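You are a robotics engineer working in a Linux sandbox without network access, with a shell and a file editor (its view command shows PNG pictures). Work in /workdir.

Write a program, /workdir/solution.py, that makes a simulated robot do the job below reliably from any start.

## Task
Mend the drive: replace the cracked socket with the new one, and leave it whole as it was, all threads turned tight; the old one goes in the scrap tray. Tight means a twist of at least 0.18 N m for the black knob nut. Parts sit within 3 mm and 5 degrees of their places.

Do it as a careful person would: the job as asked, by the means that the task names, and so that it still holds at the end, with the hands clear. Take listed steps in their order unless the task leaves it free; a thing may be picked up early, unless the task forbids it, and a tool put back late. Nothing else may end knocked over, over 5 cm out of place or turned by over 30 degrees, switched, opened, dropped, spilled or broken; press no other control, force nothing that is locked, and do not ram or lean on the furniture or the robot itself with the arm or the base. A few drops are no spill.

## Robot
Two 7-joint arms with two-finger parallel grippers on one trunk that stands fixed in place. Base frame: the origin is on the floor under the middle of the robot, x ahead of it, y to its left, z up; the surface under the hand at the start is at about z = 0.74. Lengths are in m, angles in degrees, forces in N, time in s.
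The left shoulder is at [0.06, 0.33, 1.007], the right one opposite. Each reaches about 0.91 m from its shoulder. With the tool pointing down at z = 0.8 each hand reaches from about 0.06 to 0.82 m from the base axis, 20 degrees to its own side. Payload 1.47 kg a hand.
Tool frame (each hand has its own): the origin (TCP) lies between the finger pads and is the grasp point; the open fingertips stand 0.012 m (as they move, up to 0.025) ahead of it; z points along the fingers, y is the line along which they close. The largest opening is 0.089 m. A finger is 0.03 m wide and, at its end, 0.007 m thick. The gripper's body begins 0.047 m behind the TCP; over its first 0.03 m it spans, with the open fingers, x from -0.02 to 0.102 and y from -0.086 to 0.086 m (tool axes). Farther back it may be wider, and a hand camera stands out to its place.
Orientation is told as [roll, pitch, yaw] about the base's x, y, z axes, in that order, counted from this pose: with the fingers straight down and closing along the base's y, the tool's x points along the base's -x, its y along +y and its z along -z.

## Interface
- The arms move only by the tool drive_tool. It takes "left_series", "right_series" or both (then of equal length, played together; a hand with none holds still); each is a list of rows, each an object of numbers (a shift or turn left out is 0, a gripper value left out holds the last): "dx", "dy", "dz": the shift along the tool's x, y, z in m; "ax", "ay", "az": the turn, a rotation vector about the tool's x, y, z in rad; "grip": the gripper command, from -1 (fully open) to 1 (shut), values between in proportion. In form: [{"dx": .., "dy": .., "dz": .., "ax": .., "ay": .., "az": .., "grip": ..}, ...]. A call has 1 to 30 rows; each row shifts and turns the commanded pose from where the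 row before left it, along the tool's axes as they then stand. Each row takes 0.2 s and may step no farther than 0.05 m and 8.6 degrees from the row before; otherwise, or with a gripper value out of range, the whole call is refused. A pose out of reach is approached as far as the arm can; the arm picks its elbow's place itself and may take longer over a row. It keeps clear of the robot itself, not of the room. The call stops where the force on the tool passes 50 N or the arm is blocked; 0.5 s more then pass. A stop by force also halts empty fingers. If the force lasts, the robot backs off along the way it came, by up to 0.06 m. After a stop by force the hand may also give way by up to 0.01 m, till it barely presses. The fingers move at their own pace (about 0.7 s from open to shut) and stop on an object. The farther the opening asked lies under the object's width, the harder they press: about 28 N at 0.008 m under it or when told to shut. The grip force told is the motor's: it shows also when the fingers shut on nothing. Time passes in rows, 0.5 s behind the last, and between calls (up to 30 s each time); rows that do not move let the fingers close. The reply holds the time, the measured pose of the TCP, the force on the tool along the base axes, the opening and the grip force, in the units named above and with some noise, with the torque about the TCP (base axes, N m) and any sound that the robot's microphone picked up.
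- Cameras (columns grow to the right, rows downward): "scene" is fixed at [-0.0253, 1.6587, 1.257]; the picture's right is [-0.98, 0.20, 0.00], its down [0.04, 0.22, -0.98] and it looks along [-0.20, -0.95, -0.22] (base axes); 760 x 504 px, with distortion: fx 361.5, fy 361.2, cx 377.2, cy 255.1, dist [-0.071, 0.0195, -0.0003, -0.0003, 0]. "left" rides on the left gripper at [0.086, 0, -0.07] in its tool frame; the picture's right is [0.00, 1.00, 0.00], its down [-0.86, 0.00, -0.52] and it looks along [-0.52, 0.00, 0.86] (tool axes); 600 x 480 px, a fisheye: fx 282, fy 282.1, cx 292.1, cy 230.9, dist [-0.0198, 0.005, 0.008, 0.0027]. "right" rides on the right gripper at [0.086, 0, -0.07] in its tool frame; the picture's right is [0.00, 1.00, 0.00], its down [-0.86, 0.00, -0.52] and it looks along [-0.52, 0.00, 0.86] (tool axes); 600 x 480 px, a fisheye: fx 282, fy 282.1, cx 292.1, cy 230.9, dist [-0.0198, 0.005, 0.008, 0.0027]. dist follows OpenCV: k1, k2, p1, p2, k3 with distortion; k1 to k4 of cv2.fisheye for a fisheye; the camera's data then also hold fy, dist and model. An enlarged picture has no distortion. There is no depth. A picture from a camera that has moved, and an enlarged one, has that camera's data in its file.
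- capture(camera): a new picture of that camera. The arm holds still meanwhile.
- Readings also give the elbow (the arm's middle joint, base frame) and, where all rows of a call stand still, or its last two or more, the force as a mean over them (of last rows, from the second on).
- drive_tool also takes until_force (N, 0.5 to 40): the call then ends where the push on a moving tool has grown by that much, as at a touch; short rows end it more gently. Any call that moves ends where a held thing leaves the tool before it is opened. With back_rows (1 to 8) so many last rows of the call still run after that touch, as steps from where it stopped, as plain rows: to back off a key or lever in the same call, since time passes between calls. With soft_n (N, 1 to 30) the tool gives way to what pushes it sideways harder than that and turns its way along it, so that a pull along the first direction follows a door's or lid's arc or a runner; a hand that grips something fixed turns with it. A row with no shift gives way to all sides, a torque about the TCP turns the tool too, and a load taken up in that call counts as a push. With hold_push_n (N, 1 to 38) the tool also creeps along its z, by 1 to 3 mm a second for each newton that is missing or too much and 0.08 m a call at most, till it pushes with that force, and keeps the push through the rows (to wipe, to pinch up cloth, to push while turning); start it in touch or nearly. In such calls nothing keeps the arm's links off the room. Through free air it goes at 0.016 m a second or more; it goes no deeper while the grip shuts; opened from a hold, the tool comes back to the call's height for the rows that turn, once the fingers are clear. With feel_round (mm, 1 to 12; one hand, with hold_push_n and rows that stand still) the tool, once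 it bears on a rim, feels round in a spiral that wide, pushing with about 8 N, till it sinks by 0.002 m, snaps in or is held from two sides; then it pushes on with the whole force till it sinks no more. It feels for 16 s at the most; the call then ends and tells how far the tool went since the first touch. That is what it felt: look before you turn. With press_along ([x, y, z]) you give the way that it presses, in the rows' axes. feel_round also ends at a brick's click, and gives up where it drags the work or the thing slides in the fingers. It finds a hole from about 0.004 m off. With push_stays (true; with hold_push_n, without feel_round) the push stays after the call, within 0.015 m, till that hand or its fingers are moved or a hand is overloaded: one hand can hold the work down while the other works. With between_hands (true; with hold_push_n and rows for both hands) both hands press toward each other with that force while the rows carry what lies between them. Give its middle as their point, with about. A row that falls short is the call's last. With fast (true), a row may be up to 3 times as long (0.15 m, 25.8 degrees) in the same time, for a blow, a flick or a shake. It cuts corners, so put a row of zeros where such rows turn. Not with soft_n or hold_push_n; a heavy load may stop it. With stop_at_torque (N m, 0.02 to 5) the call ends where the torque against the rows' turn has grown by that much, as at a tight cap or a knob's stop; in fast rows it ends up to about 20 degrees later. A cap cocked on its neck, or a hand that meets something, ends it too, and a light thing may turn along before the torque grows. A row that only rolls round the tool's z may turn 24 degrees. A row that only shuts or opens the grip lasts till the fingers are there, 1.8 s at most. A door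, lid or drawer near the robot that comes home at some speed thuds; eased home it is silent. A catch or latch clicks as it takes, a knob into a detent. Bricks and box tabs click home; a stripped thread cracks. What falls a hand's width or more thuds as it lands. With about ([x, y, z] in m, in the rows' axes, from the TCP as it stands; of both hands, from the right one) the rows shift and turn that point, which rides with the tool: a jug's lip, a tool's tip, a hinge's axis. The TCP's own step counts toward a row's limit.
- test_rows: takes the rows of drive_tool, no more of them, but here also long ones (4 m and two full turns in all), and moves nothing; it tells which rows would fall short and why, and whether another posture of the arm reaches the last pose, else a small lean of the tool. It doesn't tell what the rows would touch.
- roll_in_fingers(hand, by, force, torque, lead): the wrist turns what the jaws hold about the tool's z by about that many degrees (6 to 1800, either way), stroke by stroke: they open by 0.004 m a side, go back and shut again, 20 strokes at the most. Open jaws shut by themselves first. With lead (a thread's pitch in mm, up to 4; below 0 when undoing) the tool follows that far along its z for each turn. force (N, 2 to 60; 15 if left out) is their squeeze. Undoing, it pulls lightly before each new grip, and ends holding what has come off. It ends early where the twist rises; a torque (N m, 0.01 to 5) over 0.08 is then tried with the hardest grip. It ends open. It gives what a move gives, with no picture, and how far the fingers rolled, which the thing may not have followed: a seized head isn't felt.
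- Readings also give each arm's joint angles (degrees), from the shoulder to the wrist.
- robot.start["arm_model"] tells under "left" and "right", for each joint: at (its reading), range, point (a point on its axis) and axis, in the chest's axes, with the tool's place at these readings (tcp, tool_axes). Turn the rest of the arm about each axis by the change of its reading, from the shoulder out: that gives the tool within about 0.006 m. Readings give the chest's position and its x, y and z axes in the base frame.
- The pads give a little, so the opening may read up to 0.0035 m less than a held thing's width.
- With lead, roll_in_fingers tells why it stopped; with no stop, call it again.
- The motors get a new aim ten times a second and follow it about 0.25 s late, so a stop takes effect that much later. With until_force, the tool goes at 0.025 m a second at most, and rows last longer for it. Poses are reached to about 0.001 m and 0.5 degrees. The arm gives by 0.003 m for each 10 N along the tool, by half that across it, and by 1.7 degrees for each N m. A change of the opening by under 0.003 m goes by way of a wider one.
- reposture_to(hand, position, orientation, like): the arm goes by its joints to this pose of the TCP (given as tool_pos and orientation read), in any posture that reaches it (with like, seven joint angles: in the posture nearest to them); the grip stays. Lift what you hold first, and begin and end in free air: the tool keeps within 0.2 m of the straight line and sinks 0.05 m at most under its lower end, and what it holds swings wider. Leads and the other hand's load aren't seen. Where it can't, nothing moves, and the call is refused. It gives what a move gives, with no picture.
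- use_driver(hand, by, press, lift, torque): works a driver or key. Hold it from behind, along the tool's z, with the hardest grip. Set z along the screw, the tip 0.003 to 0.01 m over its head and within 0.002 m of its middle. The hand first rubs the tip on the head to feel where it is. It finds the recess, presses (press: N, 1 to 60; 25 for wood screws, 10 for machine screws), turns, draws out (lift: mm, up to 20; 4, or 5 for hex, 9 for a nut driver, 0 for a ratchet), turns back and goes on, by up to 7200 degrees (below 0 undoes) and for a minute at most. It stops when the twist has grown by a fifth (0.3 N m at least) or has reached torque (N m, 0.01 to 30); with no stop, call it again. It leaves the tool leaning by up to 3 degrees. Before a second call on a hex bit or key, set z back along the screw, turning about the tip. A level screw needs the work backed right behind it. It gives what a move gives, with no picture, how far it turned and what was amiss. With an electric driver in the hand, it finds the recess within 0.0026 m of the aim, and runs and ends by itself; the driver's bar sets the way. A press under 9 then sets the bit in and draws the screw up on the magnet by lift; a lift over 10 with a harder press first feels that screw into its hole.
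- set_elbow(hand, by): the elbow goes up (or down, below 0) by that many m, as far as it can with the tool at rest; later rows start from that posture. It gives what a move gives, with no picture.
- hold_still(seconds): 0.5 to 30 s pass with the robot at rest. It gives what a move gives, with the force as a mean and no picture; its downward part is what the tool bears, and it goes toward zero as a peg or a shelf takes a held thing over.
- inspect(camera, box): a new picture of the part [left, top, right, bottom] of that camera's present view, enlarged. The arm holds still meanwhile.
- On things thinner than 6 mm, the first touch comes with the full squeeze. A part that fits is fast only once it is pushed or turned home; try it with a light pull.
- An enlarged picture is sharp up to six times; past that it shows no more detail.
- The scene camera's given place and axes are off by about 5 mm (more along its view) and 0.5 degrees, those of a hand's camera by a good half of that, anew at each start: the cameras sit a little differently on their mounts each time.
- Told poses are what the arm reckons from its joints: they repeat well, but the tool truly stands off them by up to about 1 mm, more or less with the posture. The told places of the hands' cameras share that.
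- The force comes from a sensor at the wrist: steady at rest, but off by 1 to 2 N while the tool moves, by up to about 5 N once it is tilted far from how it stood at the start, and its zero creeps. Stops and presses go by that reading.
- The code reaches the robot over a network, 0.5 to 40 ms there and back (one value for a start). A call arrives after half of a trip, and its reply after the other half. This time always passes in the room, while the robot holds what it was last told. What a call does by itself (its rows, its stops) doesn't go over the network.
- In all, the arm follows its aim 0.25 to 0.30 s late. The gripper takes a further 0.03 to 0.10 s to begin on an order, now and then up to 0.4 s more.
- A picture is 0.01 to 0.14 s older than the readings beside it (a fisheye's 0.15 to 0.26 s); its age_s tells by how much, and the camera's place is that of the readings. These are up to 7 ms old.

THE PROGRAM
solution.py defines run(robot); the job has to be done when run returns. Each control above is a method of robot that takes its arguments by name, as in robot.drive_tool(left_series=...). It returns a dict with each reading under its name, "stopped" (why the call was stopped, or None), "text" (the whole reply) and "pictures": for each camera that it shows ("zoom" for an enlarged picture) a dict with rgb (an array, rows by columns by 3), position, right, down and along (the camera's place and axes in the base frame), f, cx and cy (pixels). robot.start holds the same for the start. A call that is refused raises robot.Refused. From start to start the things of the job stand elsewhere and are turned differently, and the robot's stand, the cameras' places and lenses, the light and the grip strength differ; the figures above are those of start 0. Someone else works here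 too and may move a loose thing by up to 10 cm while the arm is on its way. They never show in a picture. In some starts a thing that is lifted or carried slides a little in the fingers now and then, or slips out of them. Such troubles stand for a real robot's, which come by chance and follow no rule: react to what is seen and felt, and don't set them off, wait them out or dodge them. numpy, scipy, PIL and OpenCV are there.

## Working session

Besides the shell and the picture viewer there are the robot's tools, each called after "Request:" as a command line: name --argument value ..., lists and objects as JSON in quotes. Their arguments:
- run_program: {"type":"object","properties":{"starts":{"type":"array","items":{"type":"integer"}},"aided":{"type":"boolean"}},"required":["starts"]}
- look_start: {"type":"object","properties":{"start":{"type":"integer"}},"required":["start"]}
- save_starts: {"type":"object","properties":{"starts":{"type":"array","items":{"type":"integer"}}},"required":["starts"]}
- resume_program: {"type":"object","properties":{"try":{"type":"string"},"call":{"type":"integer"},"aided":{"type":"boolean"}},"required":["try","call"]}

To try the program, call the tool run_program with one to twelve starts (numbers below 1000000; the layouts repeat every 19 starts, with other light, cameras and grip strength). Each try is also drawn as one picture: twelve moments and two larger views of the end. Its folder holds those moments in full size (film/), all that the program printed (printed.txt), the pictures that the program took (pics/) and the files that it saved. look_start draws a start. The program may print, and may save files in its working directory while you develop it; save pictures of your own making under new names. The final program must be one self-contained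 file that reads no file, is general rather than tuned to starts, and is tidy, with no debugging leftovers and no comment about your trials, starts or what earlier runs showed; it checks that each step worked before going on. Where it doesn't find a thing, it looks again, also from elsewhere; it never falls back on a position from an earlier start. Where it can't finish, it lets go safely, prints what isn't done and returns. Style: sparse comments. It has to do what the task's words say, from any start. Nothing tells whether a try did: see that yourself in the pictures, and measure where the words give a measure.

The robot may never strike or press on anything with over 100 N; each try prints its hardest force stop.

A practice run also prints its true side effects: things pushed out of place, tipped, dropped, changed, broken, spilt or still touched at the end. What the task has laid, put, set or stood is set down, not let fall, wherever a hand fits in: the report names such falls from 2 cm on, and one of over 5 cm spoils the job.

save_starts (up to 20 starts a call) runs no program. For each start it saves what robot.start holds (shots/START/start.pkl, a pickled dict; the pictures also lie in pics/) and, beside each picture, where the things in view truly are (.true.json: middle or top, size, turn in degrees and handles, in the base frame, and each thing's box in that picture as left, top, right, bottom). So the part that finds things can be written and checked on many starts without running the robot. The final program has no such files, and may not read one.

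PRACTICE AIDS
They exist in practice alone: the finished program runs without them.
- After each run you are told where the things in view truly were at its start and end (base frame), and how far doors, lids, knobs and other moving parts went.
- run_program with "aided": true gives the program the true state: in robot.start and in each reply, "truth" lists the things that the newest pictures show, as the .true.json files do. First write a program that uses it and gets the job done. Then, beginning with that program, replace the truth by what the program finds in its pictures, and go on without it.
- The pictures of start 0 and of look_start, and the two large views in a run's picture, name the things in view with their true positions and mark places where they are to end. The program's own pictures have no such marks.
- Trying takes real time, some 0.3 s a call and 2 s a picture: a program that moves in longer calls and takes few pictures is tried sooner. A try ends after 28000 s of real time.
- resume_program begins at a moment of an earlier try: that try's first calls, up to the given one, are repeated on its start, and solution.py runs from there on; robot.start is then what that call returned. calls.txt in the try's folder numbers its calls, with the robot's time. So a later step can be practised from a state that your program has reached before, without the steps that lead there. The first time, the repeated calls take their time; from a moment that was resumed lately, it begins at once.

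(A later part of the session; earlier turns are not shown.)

```bash
cd /workdir; cat src/f_arm* src/g_parts*
```

```text
# ---------------------------------------------------------------- arms

UPPER_ARM, FOREARM, FOREARM_CRANK, WRIST_BACK, WRIST_ASIDE = 0.298, 0.351, 12.75, 0.247, 0.076
FULL_OPENING = 0.089
TRAVEL_HEIGHT = BENCH + 0.24
TIPPED = 35
STILL = {}


def row(twist):
    """The row that moves the tool by a twist, told in its own frame."""
    return {key: float(value) for key, value in zip(("dx", "dy", "dz", "ax", "ay", "az"), np.round(twist, 7)) if value}


def grip_row(opening):
    return {"grip": float(np.clip(1 - 2 * opening / FULL_OPENING, -1, 1))}


def rows_through(start, waypoints, pace):
    rows = []
    for end in waypoints:
        distance, angle = apart(start, end)
        count = max(1, int(np.ceil(max(distance / pace, angle / min(8.4, 600 * pace)))))
        poses = [nudged(start, twist_between(start, end) * k / count) for k in range(count + 1)]
        rows += [row(twist_between(np.eye(4), inv(a) @ b)) for a, b in zip(poses, poses[1:])]
        start = end
    return rows


def lean_of(tool):
    return angle_between(tool[:3, 2], -UP)


class Arm:
    def __init__(self, robot, side, readings):
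        self.robot, self.side, self.readings = robot, side, readings
        self.sign = 1 if side == "left" else -1
        chest = pose(readings["chest position"], np.array(readings["chest axes"]).T)
        self.shoulder = apply(chest, robot.start["arm_model"][side]["point"][1])
        self.mount, self.calibrated = np.zeros(6), False
        self.load = self.hold = None
        self.wide = View(robot.start["pictures"][side], self.pose, self.width, self.mount)

    def read(self, name):
        return np.array(self.readings[f"{self.side}_{name}"], float)

    @property
    def pose(self):
        return pose(self.read("tool_pos"), Rotation.from_euler("xyz", self.read("orientation"), degrees=True).as_matrix() @ DOWN)

    @property
    def width(self):
        return float(self.read("grip_width"))

    def take(self, part, hold):
        self.load, self.hold = part, hold
        part.held, part.T = True, inv(self.pose) @ part.T

    def leave(self, lost=False):
        part, self.load = self.load, None
        part.held, part.lost, part.T = False, lost, self.pose @ part.T

    # Reach

    def slack(self, T):
        """How much farther the arm could stretch with the tool at T."""
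        inward = self.shoulder - (T[:3, 3] - WRIST_BACK * T[:3, 2])
        aside = unit(inward - (inward @ T[:3, 2]) * T[:3, 2])
        return UPPER_ARM + FOREARM - np.linalg.norm(inward - WRIST_ASIDE * aside)

    def bearing(self, T):
        x, y, _ = T[:3, 3] - WRIST_BACK * T[:3, 2] - self.shoulder
        return np.degrees(np.arctan2(y, x))

    def forearm(self, T):
        """The forearm's end and direction and the elbow's axis, if the elbow is up in the plane of the arm."""
        z = T[:3, 2]
        along = back = T[:3, 3] - WRIST_BACK * z - self.shoulder
        for _ in range(2):
            end = back - WRIST_ASIDE * unit(along - (along @ z) * z)
            reach, hinge = np.linalg.norm(end), unit(np.array([-end[1], end[0], 0]))
            droop = np.degrees(np.arccos(min(1, (FOREARM ** 2 + reach ** 2 - UPPER_ARM ** 2) / (2 * FOREARM * reach))))
            along = turn(hinge, droop + FOREARM_CRANK) @ end / reach
        return self.shoulder + end, along, hinge

    def wrist(self, T):
        """The last three joints' turns."""
        z, (_, along, hinge) = T[:3, 2], self.forearm(T)
        aside = along - (along @ z) * z
        return angle_round(along, np.cross(along, z), hinge), angle_between(along, z), angle_round(z, T[:3, 0], aside)

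    def limb(self, T):
        """Points along the middle of the wrist and forearm."""
        end, along, _ = self.forearm(T)
        return np.array([backed(T, WRIST_BACK)[:3, 3]] + [end - along * back for back in np.arange(0, 0.3, 0.04)])

    def roll(self, T):
        """The last joint's turn from the middle of its range, anticlockwise from above."""
        return self.wrist(T)[2]

    def strain(self, T, reserve=True):
        """How awkward a pose is; infinite if it is out of reach."""
        slack = self.slack(T)
        if not 0.005 + 0.007 * reserve <= slack <= 0.42:
            return np.inf
        twist, bend, roll = np.abs(self.wrist(T))
        return np.inf if twist > 125 or bend < 15 or roll > 166 - 14 * reserve else roll / 2 + 1500 * max(0, 0.03 - slack)

    def within_reach(self, T):
        inward = unit((self.shoulder - T[:3, 3]) * [1, 1, 0])
        for _ in range(200):
            if self.slack(T) >= 0.01:
                break
            T = shifted(T, 0.002 * inward)
        return T

    def way_up(self, T, height):
        """Poses from T up to a height, drawn in toward the shoulder where the reach ends."""
        rise = max(0.0, height - T[2, 3])
        return [self.within_reach(raised(T, z)) for z in np.linspace(0, rise, 2 + int(rise / 0.044))[1:]]

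    def upright(self, position, roll):
        T = pose(position, DOWN)
        return pose(position, turn(UP, roll + 180 + self.bearing(T)) @ DOWN)

    def crossing(self, target):
        """Poses on the straight way to the target, turning the way round that the last joint allows."""
        start = self.pose
        swing = self.roll(target) + self.bearing(target) - self.roll(start) - self.bearing(start)
        tipping = Rotation.from_matrix(turn(UP, -swing) @ target[:3, :3] @ start[:3, :3].T).as_rotvec()
        shift = target[:3, 3] - start[:3, 3]
        count = 2 + int(max(np.linalg.norm(shift) / 0.03, (abs(swing) + np.degrees(np.linalg.norm(tipping))) / 8))
        return [pose(start[:3, 3] + s * shift, turn(UP, s * swing) @ Rotation.from_rotvec(s * tipping).as_matrix() @ start[:3, :3])
                for s in np.linspace(0, 1, count)]

    # Moving

    def call(self, control, **arguments):
        self.readings.update(control(**arguments))
        if self.load and ("left the tool" in self.readings["text"] or self.width < 0.004):
            self.leave(lost=True)
            raise Trouble("it slipped out of the fingers")

    def check_arrival(self, T):
        distance, angle = apart(self.pose, T)
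        if distance > 0.015 or angle > 6:
            raise Trouble(f"the {self.side} hand fell short of its aim")

    def drive(self, rows, **options):
        """Play the rows. Tells whether they ran to their end, without a stop by force or torque."""
        for first in range(0, len(rows), 30):
            self.call(self.robot.drive_tool, **{f"{self.side}_series": rows[first:first + 30]}, **options)
            stopped = self.readings["stopped"]
            if stopped and ("left the tool" in stopped or not options.keys() & {"until_force", "stop_at_torque", "feel_round"}):
                raise Trouble(f"the {self.side} hand was {stopped}")
            if stopped:
                return False
        return True

    def move(self, *waypoints, pace=0.045):
        self.drive(rows_through(self.pose, waypoints, pace) + [STILL])
        self.check_arrival(waypoints[-1])

    def feel(self, *waypoints, force=5.0, pace=0.005):
        """Move slowly and stop at a touch. Tells whether the way was free."""
        free = self.drive(rows_through(self.pose, waypoints, pace) + [STILL], until_force=force)
        if free:
            self.check_arrival(waypoints[-1])
        return free

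    def settle(self, T):
        distance, angle = apart(self.pose, T)
        if distance > 0.9 * MM or angle > 0.8:
            self.move(T, pace=0.005)

    def grip(self, opening):
        self.drive([grip_row(opening)])

    def travel(self, target):
        """Take the empty hand to the target, over the top of everything on the bench."""
        distance, angle = apart(self.pose, target)
        if distance < 0.03 and angle < 25 and abs(self.roll(self.pose) - self.roll(target)) < 30:
            return self.move(target, pace=0.02)
        self.hover(target)
        self.move(*self.way_up(target, TRAVEL_HEIGHT)[::-1], target)

    def hover(self, target, height=TRAVEL_HEIGHT):
        """Go up and over to the pose above the target. The hand only tips far at the two ends of the way."""
        if self.pose[2, 3] < height - 0.01:
            self.move(*self.way_up(self.pose, height))
        ends = self.pose, self.way_up(target, height)[-1]
        for T in ends:
            if lean_of(T) > TIPPED:
                eased = turn(unit(np.cross(T[:3, 2], -UP)), lean_of(T) - 30) @ T[:3, :3]
                self.reposture(self.within_reach(pose(T[:3, 3], eased)))
        self.reposture(ends[1])

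    def reposture(self, T):
        twist, bend, roll = self.wrist(T)
        like = np.array([-self.sign * self.bearing(T), 15, 0, 115, self.sign * twist, bend, self.sign * roll])
        angles = Rotation.from_matrix(T[:3, :3] @ DOWN).as_euler("xyz", degrees=True)
        self.call(self.robot.reposture_to, hand=self.side, position=T[:3, 3].tolist(), orientation=angles.tolist(), like=like.tolist())
        self.check_arrival(T)

    def rest(self):
        place = self.upright(self.shoulder + [0.22, self.sign * 0.16, 0.09], 0)
        if apart(self.pose, place)[0] > 0.03:
            self.travel(place)

    def look(self, points=None):
        """A new picture: the whole view, or an enlarged one of these points."""
        time.sleep(0.25)
        if points is None:
            picture = self.robot.capture(camera=self.side)["pictures"][self.side]
        else:
            pixels = self.wide.project(apply(self.wide.tool @ inv(self.pose), points))
            size = np.array(self.wide.rgb.shape[1::-1])
            low, high = np.clip(pixels.min(0), 0, size), np.clip(pixels.max(0), 0, size)
            half = np.clip((high - low).max() / 2 + 15, 60, 190)
            centre = np.clip((low + high) / 2, half, size - half)
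            corners = [int(value) for value in (*(centre - half), *(centre + half))]
            picture = self.robot.inspect(camera=self.side, box=corners)["pictures"]["zoom"]
        return View(picture, self.pose, self.width, self.mount)


# ---------------------------------------------------------------- parts and the bench

# A place to grip a part, in millimetres in its frame; the fingers close along the axis.
Grip = namedtuple("Grip", "point axis width opening cost", defaults=[0])
# The tool's pose in the part's frame.
Hold = namedtuple("Hold", "tool width opening cost")
GRIP_DEPTH = 4.5 * MM
LEANS = (0, 5, -5, 9, -9, 13, -13, 19, -19, 30, -30)


class Part(Body):
    """A part of the drive. Its seat is given in the frame's axes; the last `guided` millimetres lead into it.

    Its axle is the line round which it may roll in the fingers.
    """

    def __init__(self, name, shape, seat, guided, grips, tints, folds=(1, 1), axle=UP, threaded=False):
        super().__init__(name, shape, np.eye(4), tints, folds)
        self.seat, self.guided, self.threaded = pose(np.array(seat) * MM), guided * MM, threaded
        self.grips, self.axle, self.fixed, self.offset = grips, axle, True, np.eye(4)

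    def placed(self, T):
        """A stand-in for the part, lying at T."""
        trial = copy(self)
        trial.held, trial.T = False, T
        return trial

    def holds(self):
        """The ways to take the part from above, as it lies."""
        lowest = self.corners()[:, 2].min()
        for grip, side, lean in product(self.grips, (1, -1), LEANS):
            y = side * self.T[:3, :3] @ grip.axis
            if abs(y[2]) < 0.72:
                z = unit(y * y[2] - UP)
                R = np.c_[np.cross(y, z), y, z] @ turn(Y, lean)
                tip = apply(self.T, np.array(grip.point) * MM) + z * GRIP_DEPTH
                tip[2] = max(tip[2], lowest + 0.002 + 0.0155 * abs(R[2, 0]))
                tool = backed(pose(tip, R), tip_reach(grip.width * MM))
                yield Hold(inv(self.T) @ tool, grip.width * MM, grip.opening * MM, grip.cost + 8 * lean_of(tool))

    def attitudes(self, tool, opening):
        """The ways to put the part down with the tool so placed on it, best first, as (cost, pose over the ground).

        It goes upright if the hand can lean far enough; else it is tipped to fall upright, or on a side.
        """
        approach, hand = tool[:3, 2], apply(tool, hand_shape(round(opening / MM), True).corners)
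        sides = [side * grip.axis for grip in self.grips if grip.axis[2] == 0 and grip.width < 55 for side in (1, -1)]
        options = [(2000, self.shape.resting(laying(approach)))]
        for (rank, goal), most in product([(0, -UP)] + [(1, side) for side in sides], (78, 64, 52, 30, 0)):
            lean = min(most, angle_between(approach, goal))
            down = turn(unit(np.cross(approach, goal)), lean) @ approach
            T, left = self.shape.resting(laying(down)), angle_between(down, goal)
            fall = max(0.0, 0.0015 - apply(T, hand)[:, 2].min())
            if fall < 0.019 and (lean < TIPPED or tool[:3, 0] @ down < 0.35):
                options.append((300 * rank + 500 * (left > 30) + 6 * min(left, 40) + 1e4 * fall + lean / 10, raised(T, fall)))
        return sorted(options, key=lambda option: option[0])


def drive_parts():
    """The parts in the order in which they come off, and last the new socket."""
    nut = [Grip((0, 0, 14), turn(UP, angle) @ X, 29, 38) for angle in (22.5, 67.5, 112.5, 157.5)]
    nut.append(Grip((0, 0, 10), UP, 20, 34, 60))
    guard = [Grip((x, 0, 14.5), axis, width, width + 17, 2 * abs(x)) for x in (0, 45, -45) for axis, width in ((Y, 36.6), (UP, 28.6))]
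    spring = [Grip((0, 0, 6.8), Y, 11.5, 28), Grip((0, 0, 6.8), UP, 11.5, 28), Grip((0, 0, 6.8), X, 61, 73, 100)]
    motor = [Grip((0, 0, 91.5), Y, 52.5, 70)] + [Grip((0, 0, 60), turn(UP, angle) @ X, 48, 66, 60) for angle in range(0, 180, 20)]
    keeper = [Grip((0, y, 10.3), axis, width, width + 18, 8 * abs(y)) for y in (0, 24, -24) for axis, width in ((X, 22), (UP, 20))]
    keeper.append(Grip((0, 0, 10), Y, 68, 80, 100))
    socket = [Grip((0, 0, 12), X, 67, 77), Grip((18.5, 0, 10.5), Y, 21.6, 42, 60), Grip((18.5, 0, 9.8), UP, 19.5, 40, 60),
              Grip((-25.5, 0, 12), Y, 16, 30, 250)]
    return [Part("first knob nut", nut_shape(), (-105, 0, 123.7), 6.5, nut, "black grey", (1, 8), threaded=True),
            Part("second knob nut", nut_shape(), (105, 0, 123.7), 6.5, nut, "black grey", (1, 8), threaded=True),
            Part("guard", guard_shape(), (0, 0, 117.9), 12, guard, "grey", (1, 2)),
            Part("spring pack", spring_shape(), (27.5, -48.05, 117.6), 12, spring, "cream", (4, 2), axle=X),
            Part("motor", motor_shape(), (-42.2, 0, 12.4), 15, motor, "black grey"),
            Part("keeper", keeper_shape(), (47.85, 0, 96.8), 16, keeper, "blue", (2, 2)),
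            Part("cracked socket", socket_shape(), (29.3, 0, 76.4), 6, socket, "brown"),
            Part("new socket", socket_shape(), (29.3, 0, 76.4), 6, socket, "orange red")]


class BenchMap:
    """Where the bench is bare, and how tall the unknown things on it may be."""
    CELL = 0.005
    XS, YS = np.arange(0.1, 1.05, CELL), np.arange(-0.8, 0.9, CELL)

    def __init__(self, views, known):
        layers = np.array([layer([view], "other", self.XS, self.YS, BENCH, known) for view in views])
        covered = np.nansum(layers, axis=0) / np.where(np.isnan(layers).all(0), np.nan, np.isfinite(layers).sum(0))
        _, patches, sizes, _ = cv2.connectedComponentsWithStats((covered < 0.4).astype(np.uint8))
        areas = sizes[1:, cv2.CC_STAT_AREA]
        self.bare = np.isin(patches, 1 + np.flatnonzero(areas > 0.2 * areas.max()))
        self.usable, on_bench = self.bare, np.cumsum(self.bare, axis=0) > 0
        self.unknown, self.edge = ~self.bare & ~np.isnan(covered) & on_bench, self.inside(on_bench)
        self.heights = np.clip(2.5 * (self.inside(self.unknown) - 0.012), 0, 0.27)

    def inside(self, mask):
        return cv2.distanceTransform(mask.astype(np.uint8), cv2.DIST_L2, 5) * self.CELL

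    def cells(self, points):
        index = np.round((points[..., :2] - [self.XS[0], self.YS[0]]) / self.CELL).astype(int)
        return np.clip(index[..., 0], 0, len(self.XS) - 1), np.clip(index[..., 1], 0, len(self.YS) - 1)

    def under(self, points):
        outline = cv2.convexHull(np.c_[self.cells(points)[::-1]])
        return cv2.fillConvexPoly(np.zeros(self.bare.shape, np.uint8), outline, 1) > 0

    def headroom(self, points):
        return (points[:, 2] - BENCH - self.heights[self.cells(points)]).min()

    def room(self, margins):
        """For each cell, the distance to the nearest thing, with an extra margin round each of these bodies."""
        return np.min([self.inside(self.usable)] + [self.inside(~self.under(body.corners())) - margin for body, margin in margins], 0)

    def skyline(self, bodies):
        """For each cell, the height at which a thing passes safely over it."""
        tops = np.where(self.unknown, 0.05, 0.012)
        for corners in (apply(body.T, solid.corners) for body in bodies for solid in body.shape.solids):
            tops = np.maximum(tops, self.under(corners) * (corners[:, 2].max() - BENCH))
        return BENCH + np.maximum(self.heights, 0.018 + cv2.dilate(tops, cv2.getStructuringElement(cv2.MORPH_ELLIPSE, (9, 9))))
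```

```bash
cd /workdir; cat src/h_scene*; cat dev/hook.py dev/x_drop.py
```

```text
# ---------------------------------------------------------------- what is where

ON_BENCH = spread((4, 4, 1), (0.3, 0.3, 5))
ON_DRIVE = spread(2, (1, 1, 3))
ANYHOW = spread(3, 5)
IN_HAND = spread((2, 0.7, 2), (0.7, 2, 1.5))


class Scene:
    """The things on the bench, and the looking that keeps track of them."""

    def __init__(self, robot):
        self.robot, readings = robot, dict(robot.start)
        self.arms = [Arm(robot, side, readings) for side in ("left", "right")]
        self.main = self.arms[0]
        self.parts = drive_parts()
        *self.covers, self.old, self.new = self.parts
        self.frame = frame_shape()
        self.drive = Body("drive", self.frame, flat(0.6, 0, BENCH), "dull")
        self.tray = Body("scrap tray", tray_shape(), flat(0.55, 0, BENCH), "red", (1, 2))
        self.new.T, self.new.lost, self.tray.lost = self.tray.T, True, True
        self.set_fixed(self.new, False)

    def set_fixed(self, part, fixed):
        """Count a part into the drive's shape, or let it be a body of its own."""
        if fixed:
            part.offset = inv(self.drive.T @ part.seat) @ part.T
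        elif not part.lost:
            part.T = self.drive.T @ part.seat @ part.offset
        part.fixed = fixed
        self.drive.shape = joined([(self.frame, np.eye(4))] + [(p.shape, p.seat @ p.offset) for p in self.parts if p.fixed])

    def bodies(self, but=None):
        return [body for body in [self.drive, self.tray] + [part for part in self.parts if not part.fixed]
                if body is not but and not body.lost]

    def seated(self, part):
        """Whether a part is on its seat or on the way into it."""
        off = inv(self.drive.T @ part.seat) @ part.T
        return np.hypot(*off[:2, 3]) < 0.005 and -0.004 < off[2, 3] < part.guided + 0.003 and tilt_of(off) < 8

    def over(self, body, part, margin=0.0):
        """Whether the part's middle is within the body's outline as seen from above."""
        middle, corners = apply(inv(body.T) @ part.T, part.shape.middle)[:2], body.shape.corners[:, :2]
        return (corners.min(0) - margin < middle).all() and (middle < corners.max(0) + margin).all()

    def on_bench(self, part):
        return part.corners()[:, 2].min() < BENCH + 0.004 and not any(self.over(body, part) for body in (self.drive, self.tray))

    def survey(self):
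        views = [arm.wide for arm in self.arms]
        self.hunt(self.drive, 0.4, 0.3, views)
        self.main = min(self.arms, key=lambda arm: np.linalg.norm(arm.shoulder - self.drive.T[:3, 3]))
        views += self.call_up(self.main)
        for body in (self.tray, self.new):
            self.hunt(body, 0.5, 0.25, views)
        self.bench = BenchMap(views, self.bodies())

    def make_way(self, arm):
        for other in self.arms:
            if other is not arm:
                other.rest()

    def call_up(self, arm):
        """Clear the way for an arm. The first time, find out how its camera sits, by views all round the drive."""
        self.make_way(arm)
        if arm.calibrated:
            return []
        views = []
        for roll, lean in ((-140, 0), (-50, -18), (40, 8), (135, -15)):
            R = arm.upright(self.drive.T[:3, 3], roll)[:3, :3] @ turn(Y, lean)
            aim = self.drive.T[:3, 3] + R @ (0.05, 0, -0.17)
            arm.travel(arm.within_reach(pose((*aim[:2], TRAVEL_HEIGHT + 0.02), R)))
            views.append(arm.look())
        for _ in range(2):
            self.drive.T = flat(*self.drive.T[:2, 3], BENCH, yaw_of(self.drive.T))
            fit(views, {self.drive: spread((8, 8, 0.1), (0.05, 0.05, 3))}, self.bodies(), (8, 5, 3, 2, 1), calibrate=True)
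            if self.drive.match > 0.5:
                arm.calibrated = True
                return views
            arm.mount[:] = 0
            self.hunt(self.drive, 0.15, 0.3, views[-1:])
        raise Trouble("the drive does not look as it should")

    def nearest_arm(self, point):
        return min(self.arms, key=lambda arm: np.linalg.norm(arm.shoulder - point) - 0.12 * arm.calibrated)

    def view_from(self, arm, point, height, roll, points=None):
        """A picture from beside and above a point."""
        if arm.width < 0.07:
            arm.grip(0.075)
        tool = arm.upright((*point[:2], height), roll)
        arm.travel(arm.within_reach(shifted(tool, 0.02 * tool[:3, 0])))
        return arm.look(points)

    def views_round(self, point, height, roll, points=None):
        arm = self.nearest_arm(point)
        self.call_up(arm)
        rolls = sorted((roll - 115, roll, roll + 115), reverse=bool(arm.roll(arm.pose) > 0))
        return [self.view_from(arm, point, height, roll, points) for roll in rolls]

    def hunt(self, body, radius, least, views=()):
        """Find a body that stands upright on the bench, in the given views or else in new ones from all round."""
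        centre, others = body.T[:3, 3], self.bodies(body)
        detours = [((0, 0), 100), ((0, -0.5), -100), ((0, 0.5), 100), ((0.4, -0.3), 0), ((-0.4, 0), -140)]
        while not (views and find(views, body, others, centre, radius, least)):
            if not detours:
                raise Trouble(f"the {body.name} is nowhere to be seen")
            offset, roll = detours.pop(0)
            spot = centre + radius * np.r_[offset, 0]
            arm = self.nearest_arm(spot)
            self.make_way(arm)
            views = [self.view_from(arm, spot, TRAVEL_HEIGHT + 0.04, roll)]
        body.lost = False

    def locate(self, part):
        """Find a part that has slipped or been moved, however it lies. Tells whether it was found."""
        before, others = part.T, self.bodies(part)
        for offset, roll in (((0, 0), 0), ((0, 0), 30), ((0, 0.3), 0), ((0, -0.3), 0), ((0.2, 0), -30)):
            centre = np.r_[before[:2, 3] + offset, BENCH + 0.03]
            views = self.views_round(centre, TRAVEL_HEIGHT + 0.04, roll)
            for spot in Search(views, part, others, self.bench, centre, 0.22).spots()[:2]:
                around = self.bench.under(spot + level(circle(0, 0, 0.09), 0))
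                height = max(self.bench.skyline(others)[around].max(), spot[2] + part.shape.radius + 0.04) + 0.03
                frame = spot + np.array(list(product((-1, 1), repeat=3))) * (part.shape.radius + 0.008)
                views = self.views_round(spot, min(height, TRAVEL_HEIGHT), roll, frame)
                if Search(views, part, others, self.bench, spot, max(0.02, part.shape.radius / 2)).settle():
                    part.T = min((part.T @ twin for twin in part.twins()), key=lambda T: apart(before, T)[1] + 4 * tilt_of(T))
                    part.lost = False
                    return True
        part.T = before
        return False

    def measure(self, arm, doubts, points, reaches=(5, 3, 1.5, 1)):
        view = arm.look(points)
        fit([view], doubts, self.bodies(), reaches)
        return view

    def confirm(self, body, before, least, within):
        if body.match < least or apart(before, body.T)[0] > within:
            body.T, body.lost = before, True
            raise Trouble(f"the {body.name} is not where it was")

    def measure_part(self, arm, part, within=0.008):
        """Look closely at a part that is not in the hand, and at the drive too if it sits there."""
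        before = part.T
        if self.seated(part):
            drive = self.drive.T
            view = arm.look(part.corners(1.4))
            if part.threaded:
                sweep([view], part, self.bodies(part), twists((0, 2, 1), (1, 2, 1), (5, 22, 3)), 0.5)
            fit([view], {self.drive: ON_BENCH, part: ON_DRIVE}, self.bodies(), (4, 2.5, 1.5, 1))
            self.confirm(self.drive, drive, 0.45, 0.02)
        else:
            self.measure(arm, {part: ON_BENCH if tilt_of(part.T) < 3 else ANYHOW}, part.corners())
        self.confirm(part, before, 0.4, within)
        if self.seated(part):
            part.T = levelled(part.T)
        elif tilt_of(part.T) < 3 and self.on_bench(part):
            part.T = flat(*part.T[:2, 3], BENCH, yaw_of(part.T))

    def measure_held(self, arm, beyond=(), doubts=None):
        """Find how the load sits in the fingers, in one picture with whatever else is to be measured."""
        part, pinch, random = arm.load, UP * (tip_reach(arm.width) - GRIP_DEPTH), np.random.default_rng(0)
        before, others, points = part.T, self.bodies(part), np.vstack([apply(arm.pose, part.corners()), *beyond])
        view = self.measure(arm, {part: IN_HAND, **(doubts or {})}, points, (3, 2, 1.2, 1))
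        results, part.T = [(part.match, part.T)], before
        slides = random.normal(0, spread((4.5, 0.4, 4.5), (0, 8, 0)), (12000, 6)) * random.random((12000, 1)) ** 0.5
        slides[::2, 3:] += random.normal(0, 0.35, (6000, 1)) * (before[:3, :3] @ part.axle)
        for part.T in sweep([view], part, others, slides, 1, pinch)[:16]:
            fit([view], {part: 2 * IN_HAND}, others, (2.5, 1.5, 1))
            slide = np.linalg.norm(apply(part.T @ inv(before), pinch) - pinch)
            results.append((part.match - 0.06 - 8 * slide, part.T))
        match, T = max(results, key=lambda result: result[0])
        part.T = T if match >= 0.4 else before
        return match >= 0.4


# ---- dev hooks
import pickle,traceback,sys
np.set_printoptions(precision=2,suppress=True,linewidth=220)
LOG=open('log.txt','w');T0=time.time();CALLS=[0];NV=[0]
def log(*a): sys.modules['builtins'].print(*a,file=LOG,flush=True)
_print=print
def print(*a): _print(*a);log('PRINT',*a)
def pstr(T): return '%s y%.1f t%.1f'%(T[:3,3]*1000,yaw_of(T),tilt_of(T))
def hstr(T): return '%s r%s'%(T[:3,3]*1000,Rotation.from_matrix(T[:3,:3]@DOWN).as_euler('xyz',degrees=True).round(1))
TRUTH=[None]
def tstr(name):
    key={'drive':'frame'}.get(name,name).split()[0].replace('first','knob').replace('second','knob')
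    T=TRUTH[0] or [];T=T if isinstance(T,list) else T.get('things',[])
    return ' '.join('{%s y%s t%s z%s}'%(t['centre'],t.get('yaw'),t.get('tilt'),t.get('foot_top_z')) for t in T if key in t['name'] and 'centre' in t)
SEEN={};ACTIVE=['none']
def watch():
    T=TRUTH[0] or [];T=T if isinstance(T,list) else T.get('things',[])
    for t in T:
        if 'centre' in t and 'nut' not in t['name']:
            n=t['name'];v=np.r_[np.array(t['centre'])*1e3,t.get('yaw',0),t.get('tilt',0)]
            if n in SEEN and np.abs(v-SEEN[n])[:3].max()>4 and ACTIVE[0].split()[0] not in n: log('TRUE MOVED',n,SEEN[n],v)
            SEEN[n]=v
class Spy:
    def __init__(s,r): s.r=r;s.start=r.start;s.Refused=r.Refused
    def __getattr__(s,n):
        def f(**k):
            CALLS[0]+=1
            try: o=getattr(s.r,n)(**k)
            except s.Refused as e: log('REFUSED',n,e,k);raise
            if 'truth' in o: TRUTH[0]=o['truth'];watch()
            if n in('capture','inspect'): return o
            sd=k.get('hand') or ('left' if 'left_series' in k else 'right');g=lambda x:np.array(o.get(sd+'_'+x,[]))
            ex=[l for l in o['text'].split('\n') if l and not l.startswith(('left_','right_','chest','t:','stopped','left joints','right joints'))]
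            log('   c%d %s %s t%.0f n%d %s p%s o%s F%s M%s w%.1f q%s %s %s'%(CALLS[0],n[:5],sd[0],o['t'],len(k.get(sd+'_series',[])),{a:b for a,b in k.items() if not a.endswith('series') and a not in('about','press_along') and n=='drive_tool'} or '',(g('tool_pos')*1e3).round(1),g('orientation'),g('mean force') if len(g('mean force')) else g('wrist_force'),g('moment'),g('grip_width')*1e3,g('joint angles').round().astype(int),(o['stopped'] or '').replace('the force on the tool changed by as much as was asked','TOUCH').replace('the torque grew by the amount asked','TWIST').split('; the commanded')[0],' '.join(ex)[:200]))
            return o
        return f
def nm(b): return b.name
_fit=fit;QUIET=[0]
def fit(views,doubts,others=(),*a,**k):
    b4=[b.T for b in doubts];_fit(views,doubts,others,*a,**k)
    if QUIET[0]: return
    log('  fit',[getattr(v,'n',0) for v in views],*['%s m%.2f %s d%s |'%(nm(b),b.match,hstr(b.T) if b.held else pstr(b.T),twist_between(T,b.T)*[1e3,1e3,1e3,57.3,57.3,57.3]) for b,T in zip(doubts,b4)],'mount %s'%(views[0].mount*[1e3,1e3,1e3,57.3,57.3,57.3]) if k.get('calibrate') else '')
    if TRUTH[0]: log('     true',*[tstr(nm(b)) for b in doubts])
    v=views[-1];bodies=list(doubts)+[b for b in others if b not in doubts]
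    im=(255*(v.rgb/255)**0.7).astype('u1')
    for b,c in zip(doubts,[(255,0,0),(255,255,0),(0,255,255)]):
        for u in v.project(apply(b.world(v.tool),v.outline(b,bodies)[0])): cv2.circle(im,(int(u[0]*16),int(u[1]*16)),12,c,-1,cv2.LINE_AA,4)
    cv2.imwrite('v%03d.jpg'%getattr(v,'n',0),im[::-1,::-1,::-1])
_mh=Scene.measure_held
def mh(self,arm,*a,**k):
    global fit
    f0=fit;n=[0];b4=arm.load.T
    def f(*a,**k):
        n[0]+=1
        return (f0 if n[0]==1 else _fit)(*a,**k)
    fit=f
    try: r=_mh(self,arm,*a,**k)
    finally: fit=f0
    log('  held',r,hstr(arm.load.T),'d%s'%(twist_between(b4,arm.load.T)*[1e3,1e3,1e3,57.3,57.3,57.3]));return r
Scene.measure_held=mh
_find=find
def find(views,body,*a,**k):
    QUIET[0]+=1;t=time.time()
    try: r=_find(views,body,*a,**k)
    finally: QUIET[0]-=1
    log('  find',[getattr(v,'n',0) for v in views],nm(body),r,'m%.2f'%body.match,pstr(body.T),'%.1fs'%(time.time()-t));return r
_settle=Search.settle;_sinit=Search.__init__
def sinit(self,*a):
    t=time.process_time();_sinit(self,*a);log('  search',[v.n for v in self.views],*['s%.2f %s;'%(s,pstr(T)) for s,T in self.ranked[:2]],'%.0fs'%(time.process_time()-t))
def ssettle(self):
    QUIET[0]+=1;r=_settle(self);QUIET[0]-=1;log('  settle',r,'m%.2f'%self.body.match,pstr(self.body.T));return r
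Search.settle=ssettle;Search.__init__=sinit
_look=Arm.look
def look(self,*a,**k):
    v=_look(self,*a,**k);NV[0]+=1;v.n=NV[0]
    p=dict(v.picture);p['rgb']=cv2.imencode('.jpg',np.asarray(p['rgb'])[...,::-1],[1,97])[1].tobytes()
    pickle.dump(dict(p=p,tool=v.tool,width=self.width,mount=self.mount.copy(),truth=TRUTH[0]),open('v%03d.pk'%v.n,'wb'));return v
Arm.look=look
def traced(n):
    f=getattr(Job,n)
    def g(self,*a,**k):
        if n=='pick': ACTIVE[0]=a[1].name
        if n=='locate':
            pickle.dump(dict(name=a[0].name,T=a[0].T,drive=self.drive.T,tray=self.tray.T,parts=[(p.name,p.T,p.fixed,p.lost,p.offset) for p in self.parts]),open('loc%03d.pk'%(NV[0]+1),'wb'))
            r=f(self,*a,**k);log('NOTE located',r,a[0].name,pstr(a[0].T),'m%.2f'%a[0].match,tstr(a[0].name),'loc%03d'%NV[0]);return r
        log('>',n,*[nm(x) if isinstance(x,Body) else x.side if isinstance(x,Arm) else 'lean %.0f w%.0f'%(lean_of(a[1].T@x.tool),x.width*1e3) if isinstance(x,Hold) else '' for x in a],'(real %.0f)'%(time.time()-T0))
        return f(self,*a,**k)
    setattr(Job,n,g)
for n in 'drag carry pick park scrap install recover hunt locate unscrew start_thread screw_down push_home'.split():
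    if hasattr(Job,n): traced(n)
_run=run
def run(robot):
    try: _run(Spy(robot))
    except Exception: log(traceback.format_exc());_print(traceback.format_exc()[-1500:])
    log('END real %.0f'%(time.time()-T0))
_convey=Job.convey;DROPS={};RNG=[]
def convey(self,arm,target):
    if not RNG: RNG.append(np.random.default_rng(int(abs(self.arms[0].wide.rgb.sum()))%100000))
    rng=RNG[0];part=arm.load;n=DROPS.get(part.name,0)
    if n or max(lean_of(arm.pose), lean_of(target)) > TIPPED or rng.random()>PDROP.get(part.name.split()[0],.25): return _convey(self,arm,target)
    DROPS[part.name]=1
    def move(*w,pace):
        rows=rows_through(arm.pose,w,pace);k=int(rng.integers(len(rows)//3,len(rows)))
        rows=rows[:k+2];rows[k].update(grip_row(arm.hold.width+.009));arm.load=None
        arm.drive(rows+[STILL]*2);arm.grip(0);arm.load=part;arm.leave(lost=True)
        log('NOTE forced drop',part.name,'row',k,'from z%.0f'%(1e3*(part.corners()[:,2].min()-BENCH)),'D',(1e3*apply(inv(self.drive.T),part.T[:3,3])).round())
        raise Trouble('it slipped out of the fingers')
    arm.move=move
    try: _convey(self,arm,target)
    finally: del arm.move
Job.convey=convey
PDROP={'motor':.1}
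```

```bash
cd /workdir; sed -n 1,250p src/i_job*
```

```text
# ---------------------------------------------------------------- the job

LOOK_DISTANCE = 0.07
PITCH, TIGHT = 1 * MM, 0.3


class Strokes:
    """Turns a nut on its stud, stroke by stroke; angles count anticlockwise from above."""

    def __init__(self, arm, nut, opening):
        """The fingers are round the nut, whose pose is given in the base frame."""
        self.arm, self.start, self.opening, self.turned = arm, arm.pose, opening, 0.0
        self.nut = inv(self.start) @ nut
        straight = lean_of(self.start) < 2
        self.axis = -UP if straight else self.nut[:3, 2]
        self.stroke, self.step = (180, 22.5) if straight else (90, 8.2)
        self.about = apply(self.nut, 0.014 * UP)

    def winding(self, degrees, step=90):
        count = max(1, int(np.ceil(abs(degrees) / min(step, self.step))))
        return [row(np.r_[0, 0, 0, self.axis * np.radians(degrees / count)])] * count

    def rising(self, height):
        return [row(np.r_[self.axis * height, 0, 0, 0])]

    def play(self, rows, **options):
        return self.arm.drive(rows, about=self.about.tolist(), **options)

    def wind(self, way):
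        """One stroke, giving way to the stud. Tells whether it ran freely."""
        if way > 0:
            return self.play([grip_row(0)] + self.winding(self.stroke) + [STILL] * 2, soft_n=1)
        return self.play([grip_row(0)] + self.winding(-self.stroke, 12) + [STILL] * 2, soft_n=1, stop_at_torque=0.1)

    def holds_on(self):
        """Pull lightly. Tells whether the thread holds the nut; if not, it stays lifted."""
        height = self.arm.pose[2, 3]
        self.play(self.rising(0.004) + [STILL] * 2)
        if self.arm.pose[2, 3] - height > 0.0018:
            return False
        self.play(self.rising(-0.004))
        return True

    def swung(self, way):
        angle = way * yaw_of(self.arm.pose @ inv(self.start))
        return way * ((angle + 60) % 360 - 60)

    def regrip(self, way):
        """Open and go back to the start of the stroke, at the height that the nut has reached."""
        angle = self.swung(way)
        self.turned += angle
        self.play([grip_row(self.opening)] + self.winding(-angle) + self.rising(PITCH * angle / 360) + [STILL])
        self.arm.settle(raised(self.start, PITCH * self.turned / 360))

    def twist(self):
        return self.arm.read("moment")[2] - np.cross(self.arm.pose[:3, :3] @ self.about, self.arm.read("wrist_force"))[2]

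    def tighten(self):
        """Turn on in small steps. Tells whether the twist has reached the tight value."""
        idle = self.twist()
        self.arm.grip(0)
        for _ in range(20):
            self.play(self.winding(-3))
            if self.twist() - idle > TIGHT:
                return True
        return False


class Job(Scene):
    def __init__(self, robot):
        super().__init__(robot)
        self.failed_holds = []

    def steps(self):
        yield "find the drive, the new socket and the scrap tray", self.survey
        for part in self.covers:
            yield f"take off the {part.name}", partial(self.carry, part, None, None)
        yield "put the cracked socket in the scrap tray", partial(self.carry, self.old, self.tray_places, self.scrap)
        for part in [self.new] + self.covers[::-1]:
            yield f"fit the {part.name}", partial(self.carry, part, self.seat_places, self.install)

    # Planning

    def clear(self, tool, opening, part, on_drive=False):
        """Whether the hand has room at this pose, with all things but the part."""
        hand = hand_shape(round(opening / MM), True)
        in_tray = not part.held and self.over(self.tray, part)
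        margins = {self.drive: -0.001 if on_drive else 0.0015, self.tray: 0.002 if in_tray else 0.006}
        return self.bench.headroom(apply(tool, hand.skin)) > 0.0005 and all(
            gap(body.shape, body.T, hand, tool) > margins.get(body, 0.003) for body in self.bodies(part))

    def limb_clear(self, arm, tool, part):
        """Whether the wrist and forearm, which come down with a tipped hand, have room too."""
        if lean_of(tool) < TIPPED:
            return True
        limb = np.vstack([arm.limb(tool), arm.limb(backed(tool, LOOK_DISTANCE))])
        underside = (limb[:, None] + level(circle(0, 0, 0.05, 8), -0.04)).reshape(-1, 3)
        return self.bench.headroom(underside) > 0 and all(
            body.shape.distance(apply(inv(body.T), limb)).min() > 0.08 for body in self.bodies(part))

    def stations(self, part, T, tool, way):
        """The tool's poses for working on the part at T; on a stud they span a stroke that way round."""
        stroke = 0 if not part.threaded else 180 if lean_of(T @ tool) < 2 else 90
        return [T @ flat(0, 0, 0, angle) @ tool for angle in np.linspace(0, way * stroke, 3 if way * stroke else 1)]

    def deliveries(self, arm, part, hold, places):
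        """The places to which this hold can bring the part, easiest first, each as (strain, place, the tool's poses)."""
        to_seat, options = places == self.seat_places, []
        for T in places(part):
            if lean_of(T @ hold.tool) < (22 if to_seat else 33):
                tools = self.stations(part, T, hold.tool, -to_seat)
                options.append((max(arm.strain(tool, not part.held) for tool in tools), T, tools))
        return sorted((option for option in options if option[0] < np.inf), key=lambda option: option[0])

    def best_place(self, arm, part, hold, places):
        return next((T for _, T, tools in self.deliveries(arm, part, hold, places)[:12]
                     if all(self.clear(tool, hold.opening, part, places == self.seat_places) for tool in tools)), None)

    def plan(self, part, places=None, way=1):
        """An arm and a hold that take the part to one of the places or, without any, to the bench."""
        seated, options = self.seated(part), []
        for hold, arm in product(part.holds(), self.arms):
            tools = self.stations(part, part.T, hold.tool, way * seated)
            cost = hold.cost + max(map(arm.strain, tools)) + 100 * (arm is not self.main)
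            cost += sum(400 for distance, angle in (apart(tools[0], T) for T in self.failed_holds) if distance < 0.015 and angle < 25)
            if cost < np.inf and places:
                cost += min((strain for strain, *_ in self.deliveries(arm, part, hold, places)), default=np.inf)
            elif cost < np.inf and not seated:
                cost += 3 * part.attitudes(hold.tool, hold.opening)[0][0]
            options.append((cost, arm, hold, tools))
        for cost, arm, hold, tools in sorted(options, key=lambda option: option[0]):
            if (cost < np.inf and gap(part.shape, np.eye(4), hand_shape(round(hold.opening / MM), True), hold.tool) > 0
                    and all(self.clear(tool, hold.opening, part, seated) for tool in tools + [backed(tools[0], 0.03)])
                    and (seated or self.clear(tools[0], hold.width, part)) and self.limb_clear(arm, tools[0], part)
                    and (not places or self.best_place(arm, part, hold, places) is not None)):
                return arm, hold
        return None

    def seat_places(self, part):
        seat = levelled(self.drive.T @ part.seat)
        return [seat @ flat(0, 0, 0, yaw) for yaw in (range(0, 360, 20) if part.threaded else [0])]

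    def tray_places(self, part):
        down = -(self.holder(part).pose @ part.T if part.held else part.T)[2, :3]
        rest = part.shape.resting(min(part.rests(), key=lambda R: angle_between(-R[2], down)))
        rest = shifted(rest, -apply(rest, part.shape.middle) * [1, 1, 0])
        return [flat(*self.tray.T[:2, 3], BENCH + 0.004, yaw_of(self.tray.T) + yaw) @ rest for yaw in range(0, 360, 15)]

    def holder(self, part):
        return next(arm for arm in self.arms if arm.load is part)

    def bare_places(self, arm, rest, taker):
        """The places on the bench where the load can be put down in this attitude, roomy and near ones first."""
        part, tool, bench = arm.load, inv(arm.load.T), self.bench
        tall, tipped = np.ptp(apply(rest, part.shape.corners)[:, 2]) > 0.06, lean_of(rest @ tool) > TIPPED
        room = bench.room([(body, (0.11 if tall else 0.03) if body in (self.new, self.tray) else 0.0) for body in self.bodies(part)])
        spots = np.stack(np.meshgrid(bench.XS[::3], bench.YS[::3]), -1).reshape(-1, 2)
        for user in (arm, taker):
            spots = spots[np.abs(np.linalg.norm(spots - user.shoulder[:2], axis=1) - 0.47) < 0.2]
        here, options = arm.pose @ part.T, []
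        for swing in range(-180, 180, 15 if tipped else 30):
            T = flat(0, 0, BENCH, yaw_of(here @ inv(rest)) + swing) @ rest
            free = room[bench.cells(spots[:, None] + apply(T, part.shape.skin[::5])[:, :2])].min(1)
            costs = (np.linalg.norm(spots - here[:2, 3], axis=1) + abs(swing) / 1500 - 8 * np.minimum(free, 0.08 if tipped else 0.055)
                     - 2 * np.minimum(bench.edge[bench.cells(spots)], 0.12))
            usable = ((costs[k], shifted(T, (*spots[k], 0))) for k in np.argsort(costs)[:400] if free[k] > 0.015)
            strained = ((cost, arm.strain(T @ tool), T) for cost, T in usable)
            options += islice(((cost + strain / 400, T) for cost, strain, T in strained if strain < (76 if tipped else 68)), 0, 40, 4)
        return (T for _, T in sorted(options, key=lambda option: option[0])
                if self.limb_clear(arm, T @ tool, part) and self.clear(T @ tool, arm.hold.opening, part))

    def parking_place(self, arm, places):
        """A place on the bench for the load, if possible such that it can go on from there to the places."""
        part = arm.load
        taker = self.nearest_arm(self.tray.T[:3, 3]) if places == self.tray_places else self.main
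        for (_, rest), user in product(part.attitudes(inv(part.T), arm.hold.opening), (taker, arm)):
            options = list(islice(self.bare_places(arm, rest, user), 25))
            if options:
                return next((T for T in options if not places or tilt_of(T) > 3 or self.plan(part.placed(T), places)), options[0])
        raise Trouble(f"there is no room on the bench for the {part.name}")

    def slides(self, part):
        """The shifts by which a part can slide to where a hand could grip it, shortest first."""
        def gaps(shift):
            T = shifted(part.T, shift)
            room = [gap(part.shape, T, body.shape, body.T) for body in self.bodies(part)]
            return np.array(room + [self.bench.headroom(apply(T, part.shape.skin)) + 0.003])

        least = np.minimum(gaps(0), 0.002) - 0.002
        for distance, heading in product((0.012, 0.025, 0.05, 0.08), range(0, 360, 20)):
            shift = turn(UP, heading) @ X * distance
            if (all((gaps(share * shift) > least).all() for share in (1, 0.7, 0.4, 0.2))
                    and self.plan(part.placed(shifted(part.T, 0.7 * shift))) and self.plan(part.placed(shifted(part.T, shift)))):
                yield shift

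    def presses(self, part):
        """The ways to put the shut fingertips on top of a part, as (arm, pose)."""
        inside = apply(part.T, part.shape.filling)
        middle, skin = inside.mean(0), apply(part.T, part.shape.skin)
        spots = [middle] + [(middle + 2 * point) / 3 for point in inside[:4]]
        leans = [np.eye(3)] + [turn(turn(UP, heading) @ X, lean) for lean in (17, 33) for heading in range(0, 360, 45)]
        for lean, spot, yaw in product(leans, spots, range(0, 360, 15)):
            top = skin[np.hypot(*(skin - spot)[:, :2].T) < 0.016, 2].max(initial=spot[2])
            R = lean @ turn(UP, yaw) @ DOWN
            lowest_edge = np.r_[-np.array([0.015, 0.007]) * np.sign(R[2, :2].round(1)), tip_reach(0)]
            tool = pose(np.r_[spot[:2], top] - R @ lowest_edge, R)
            yield from ((arm, tool) for arm in self.arms if self.can_press(arm, tool, part))

    def can_press(self, arm, tool, part):
        return arm.strain(tool) < 80 and self.clear(tool, 0.001, part)

    # Handling

    def carry(self, part, places, deliver):
        """Deliver a part to one of the places, or without any to the bench, whatever befalls it on the way."""
        if part.fixed:
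            self.set_fixed(part, False)
        upset = False
        for _ in range(14):
            try:
                if upset:
                    self.recover(places)
                upset = False
                for body in (self.drive, self.tray):
                    if body.lost:
                        self.hunt(body, 0.2, 0.3)
                if part.lost and not self.locate(part):
                    break
                if not places and self.on_bench(part):
                    return
                arm, hold = (places and self.plan(part, places)) or self.plan(part) or (None, None)
                if arm is None and part is self.old and self.over(self.tray, part, -0.015):
                    return
                if arm is None:
                    self.drag(part)
                    continue
                self.failed_holds.append(part.T @ hold.tool)
                self.pick(arm, part, hold)
                self.failed_holds.pop()
                place = self.best_place(arm, part, hold._replace(tool=inv(part.T)), places) if places else None
                if place is not None:
                    return deliver(arm, part, place)
                self.park(arm, places)
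            except (Trouble, self.robot.Refused) as trouble:
                print(f"{part.name}: {trouble}")
                upset = True
        raise Trouble(f"the {part.name} could not be moved")

    def recover(self, places=None):
        """After a mishap: put down what is still held, and draw the hands back."""
```

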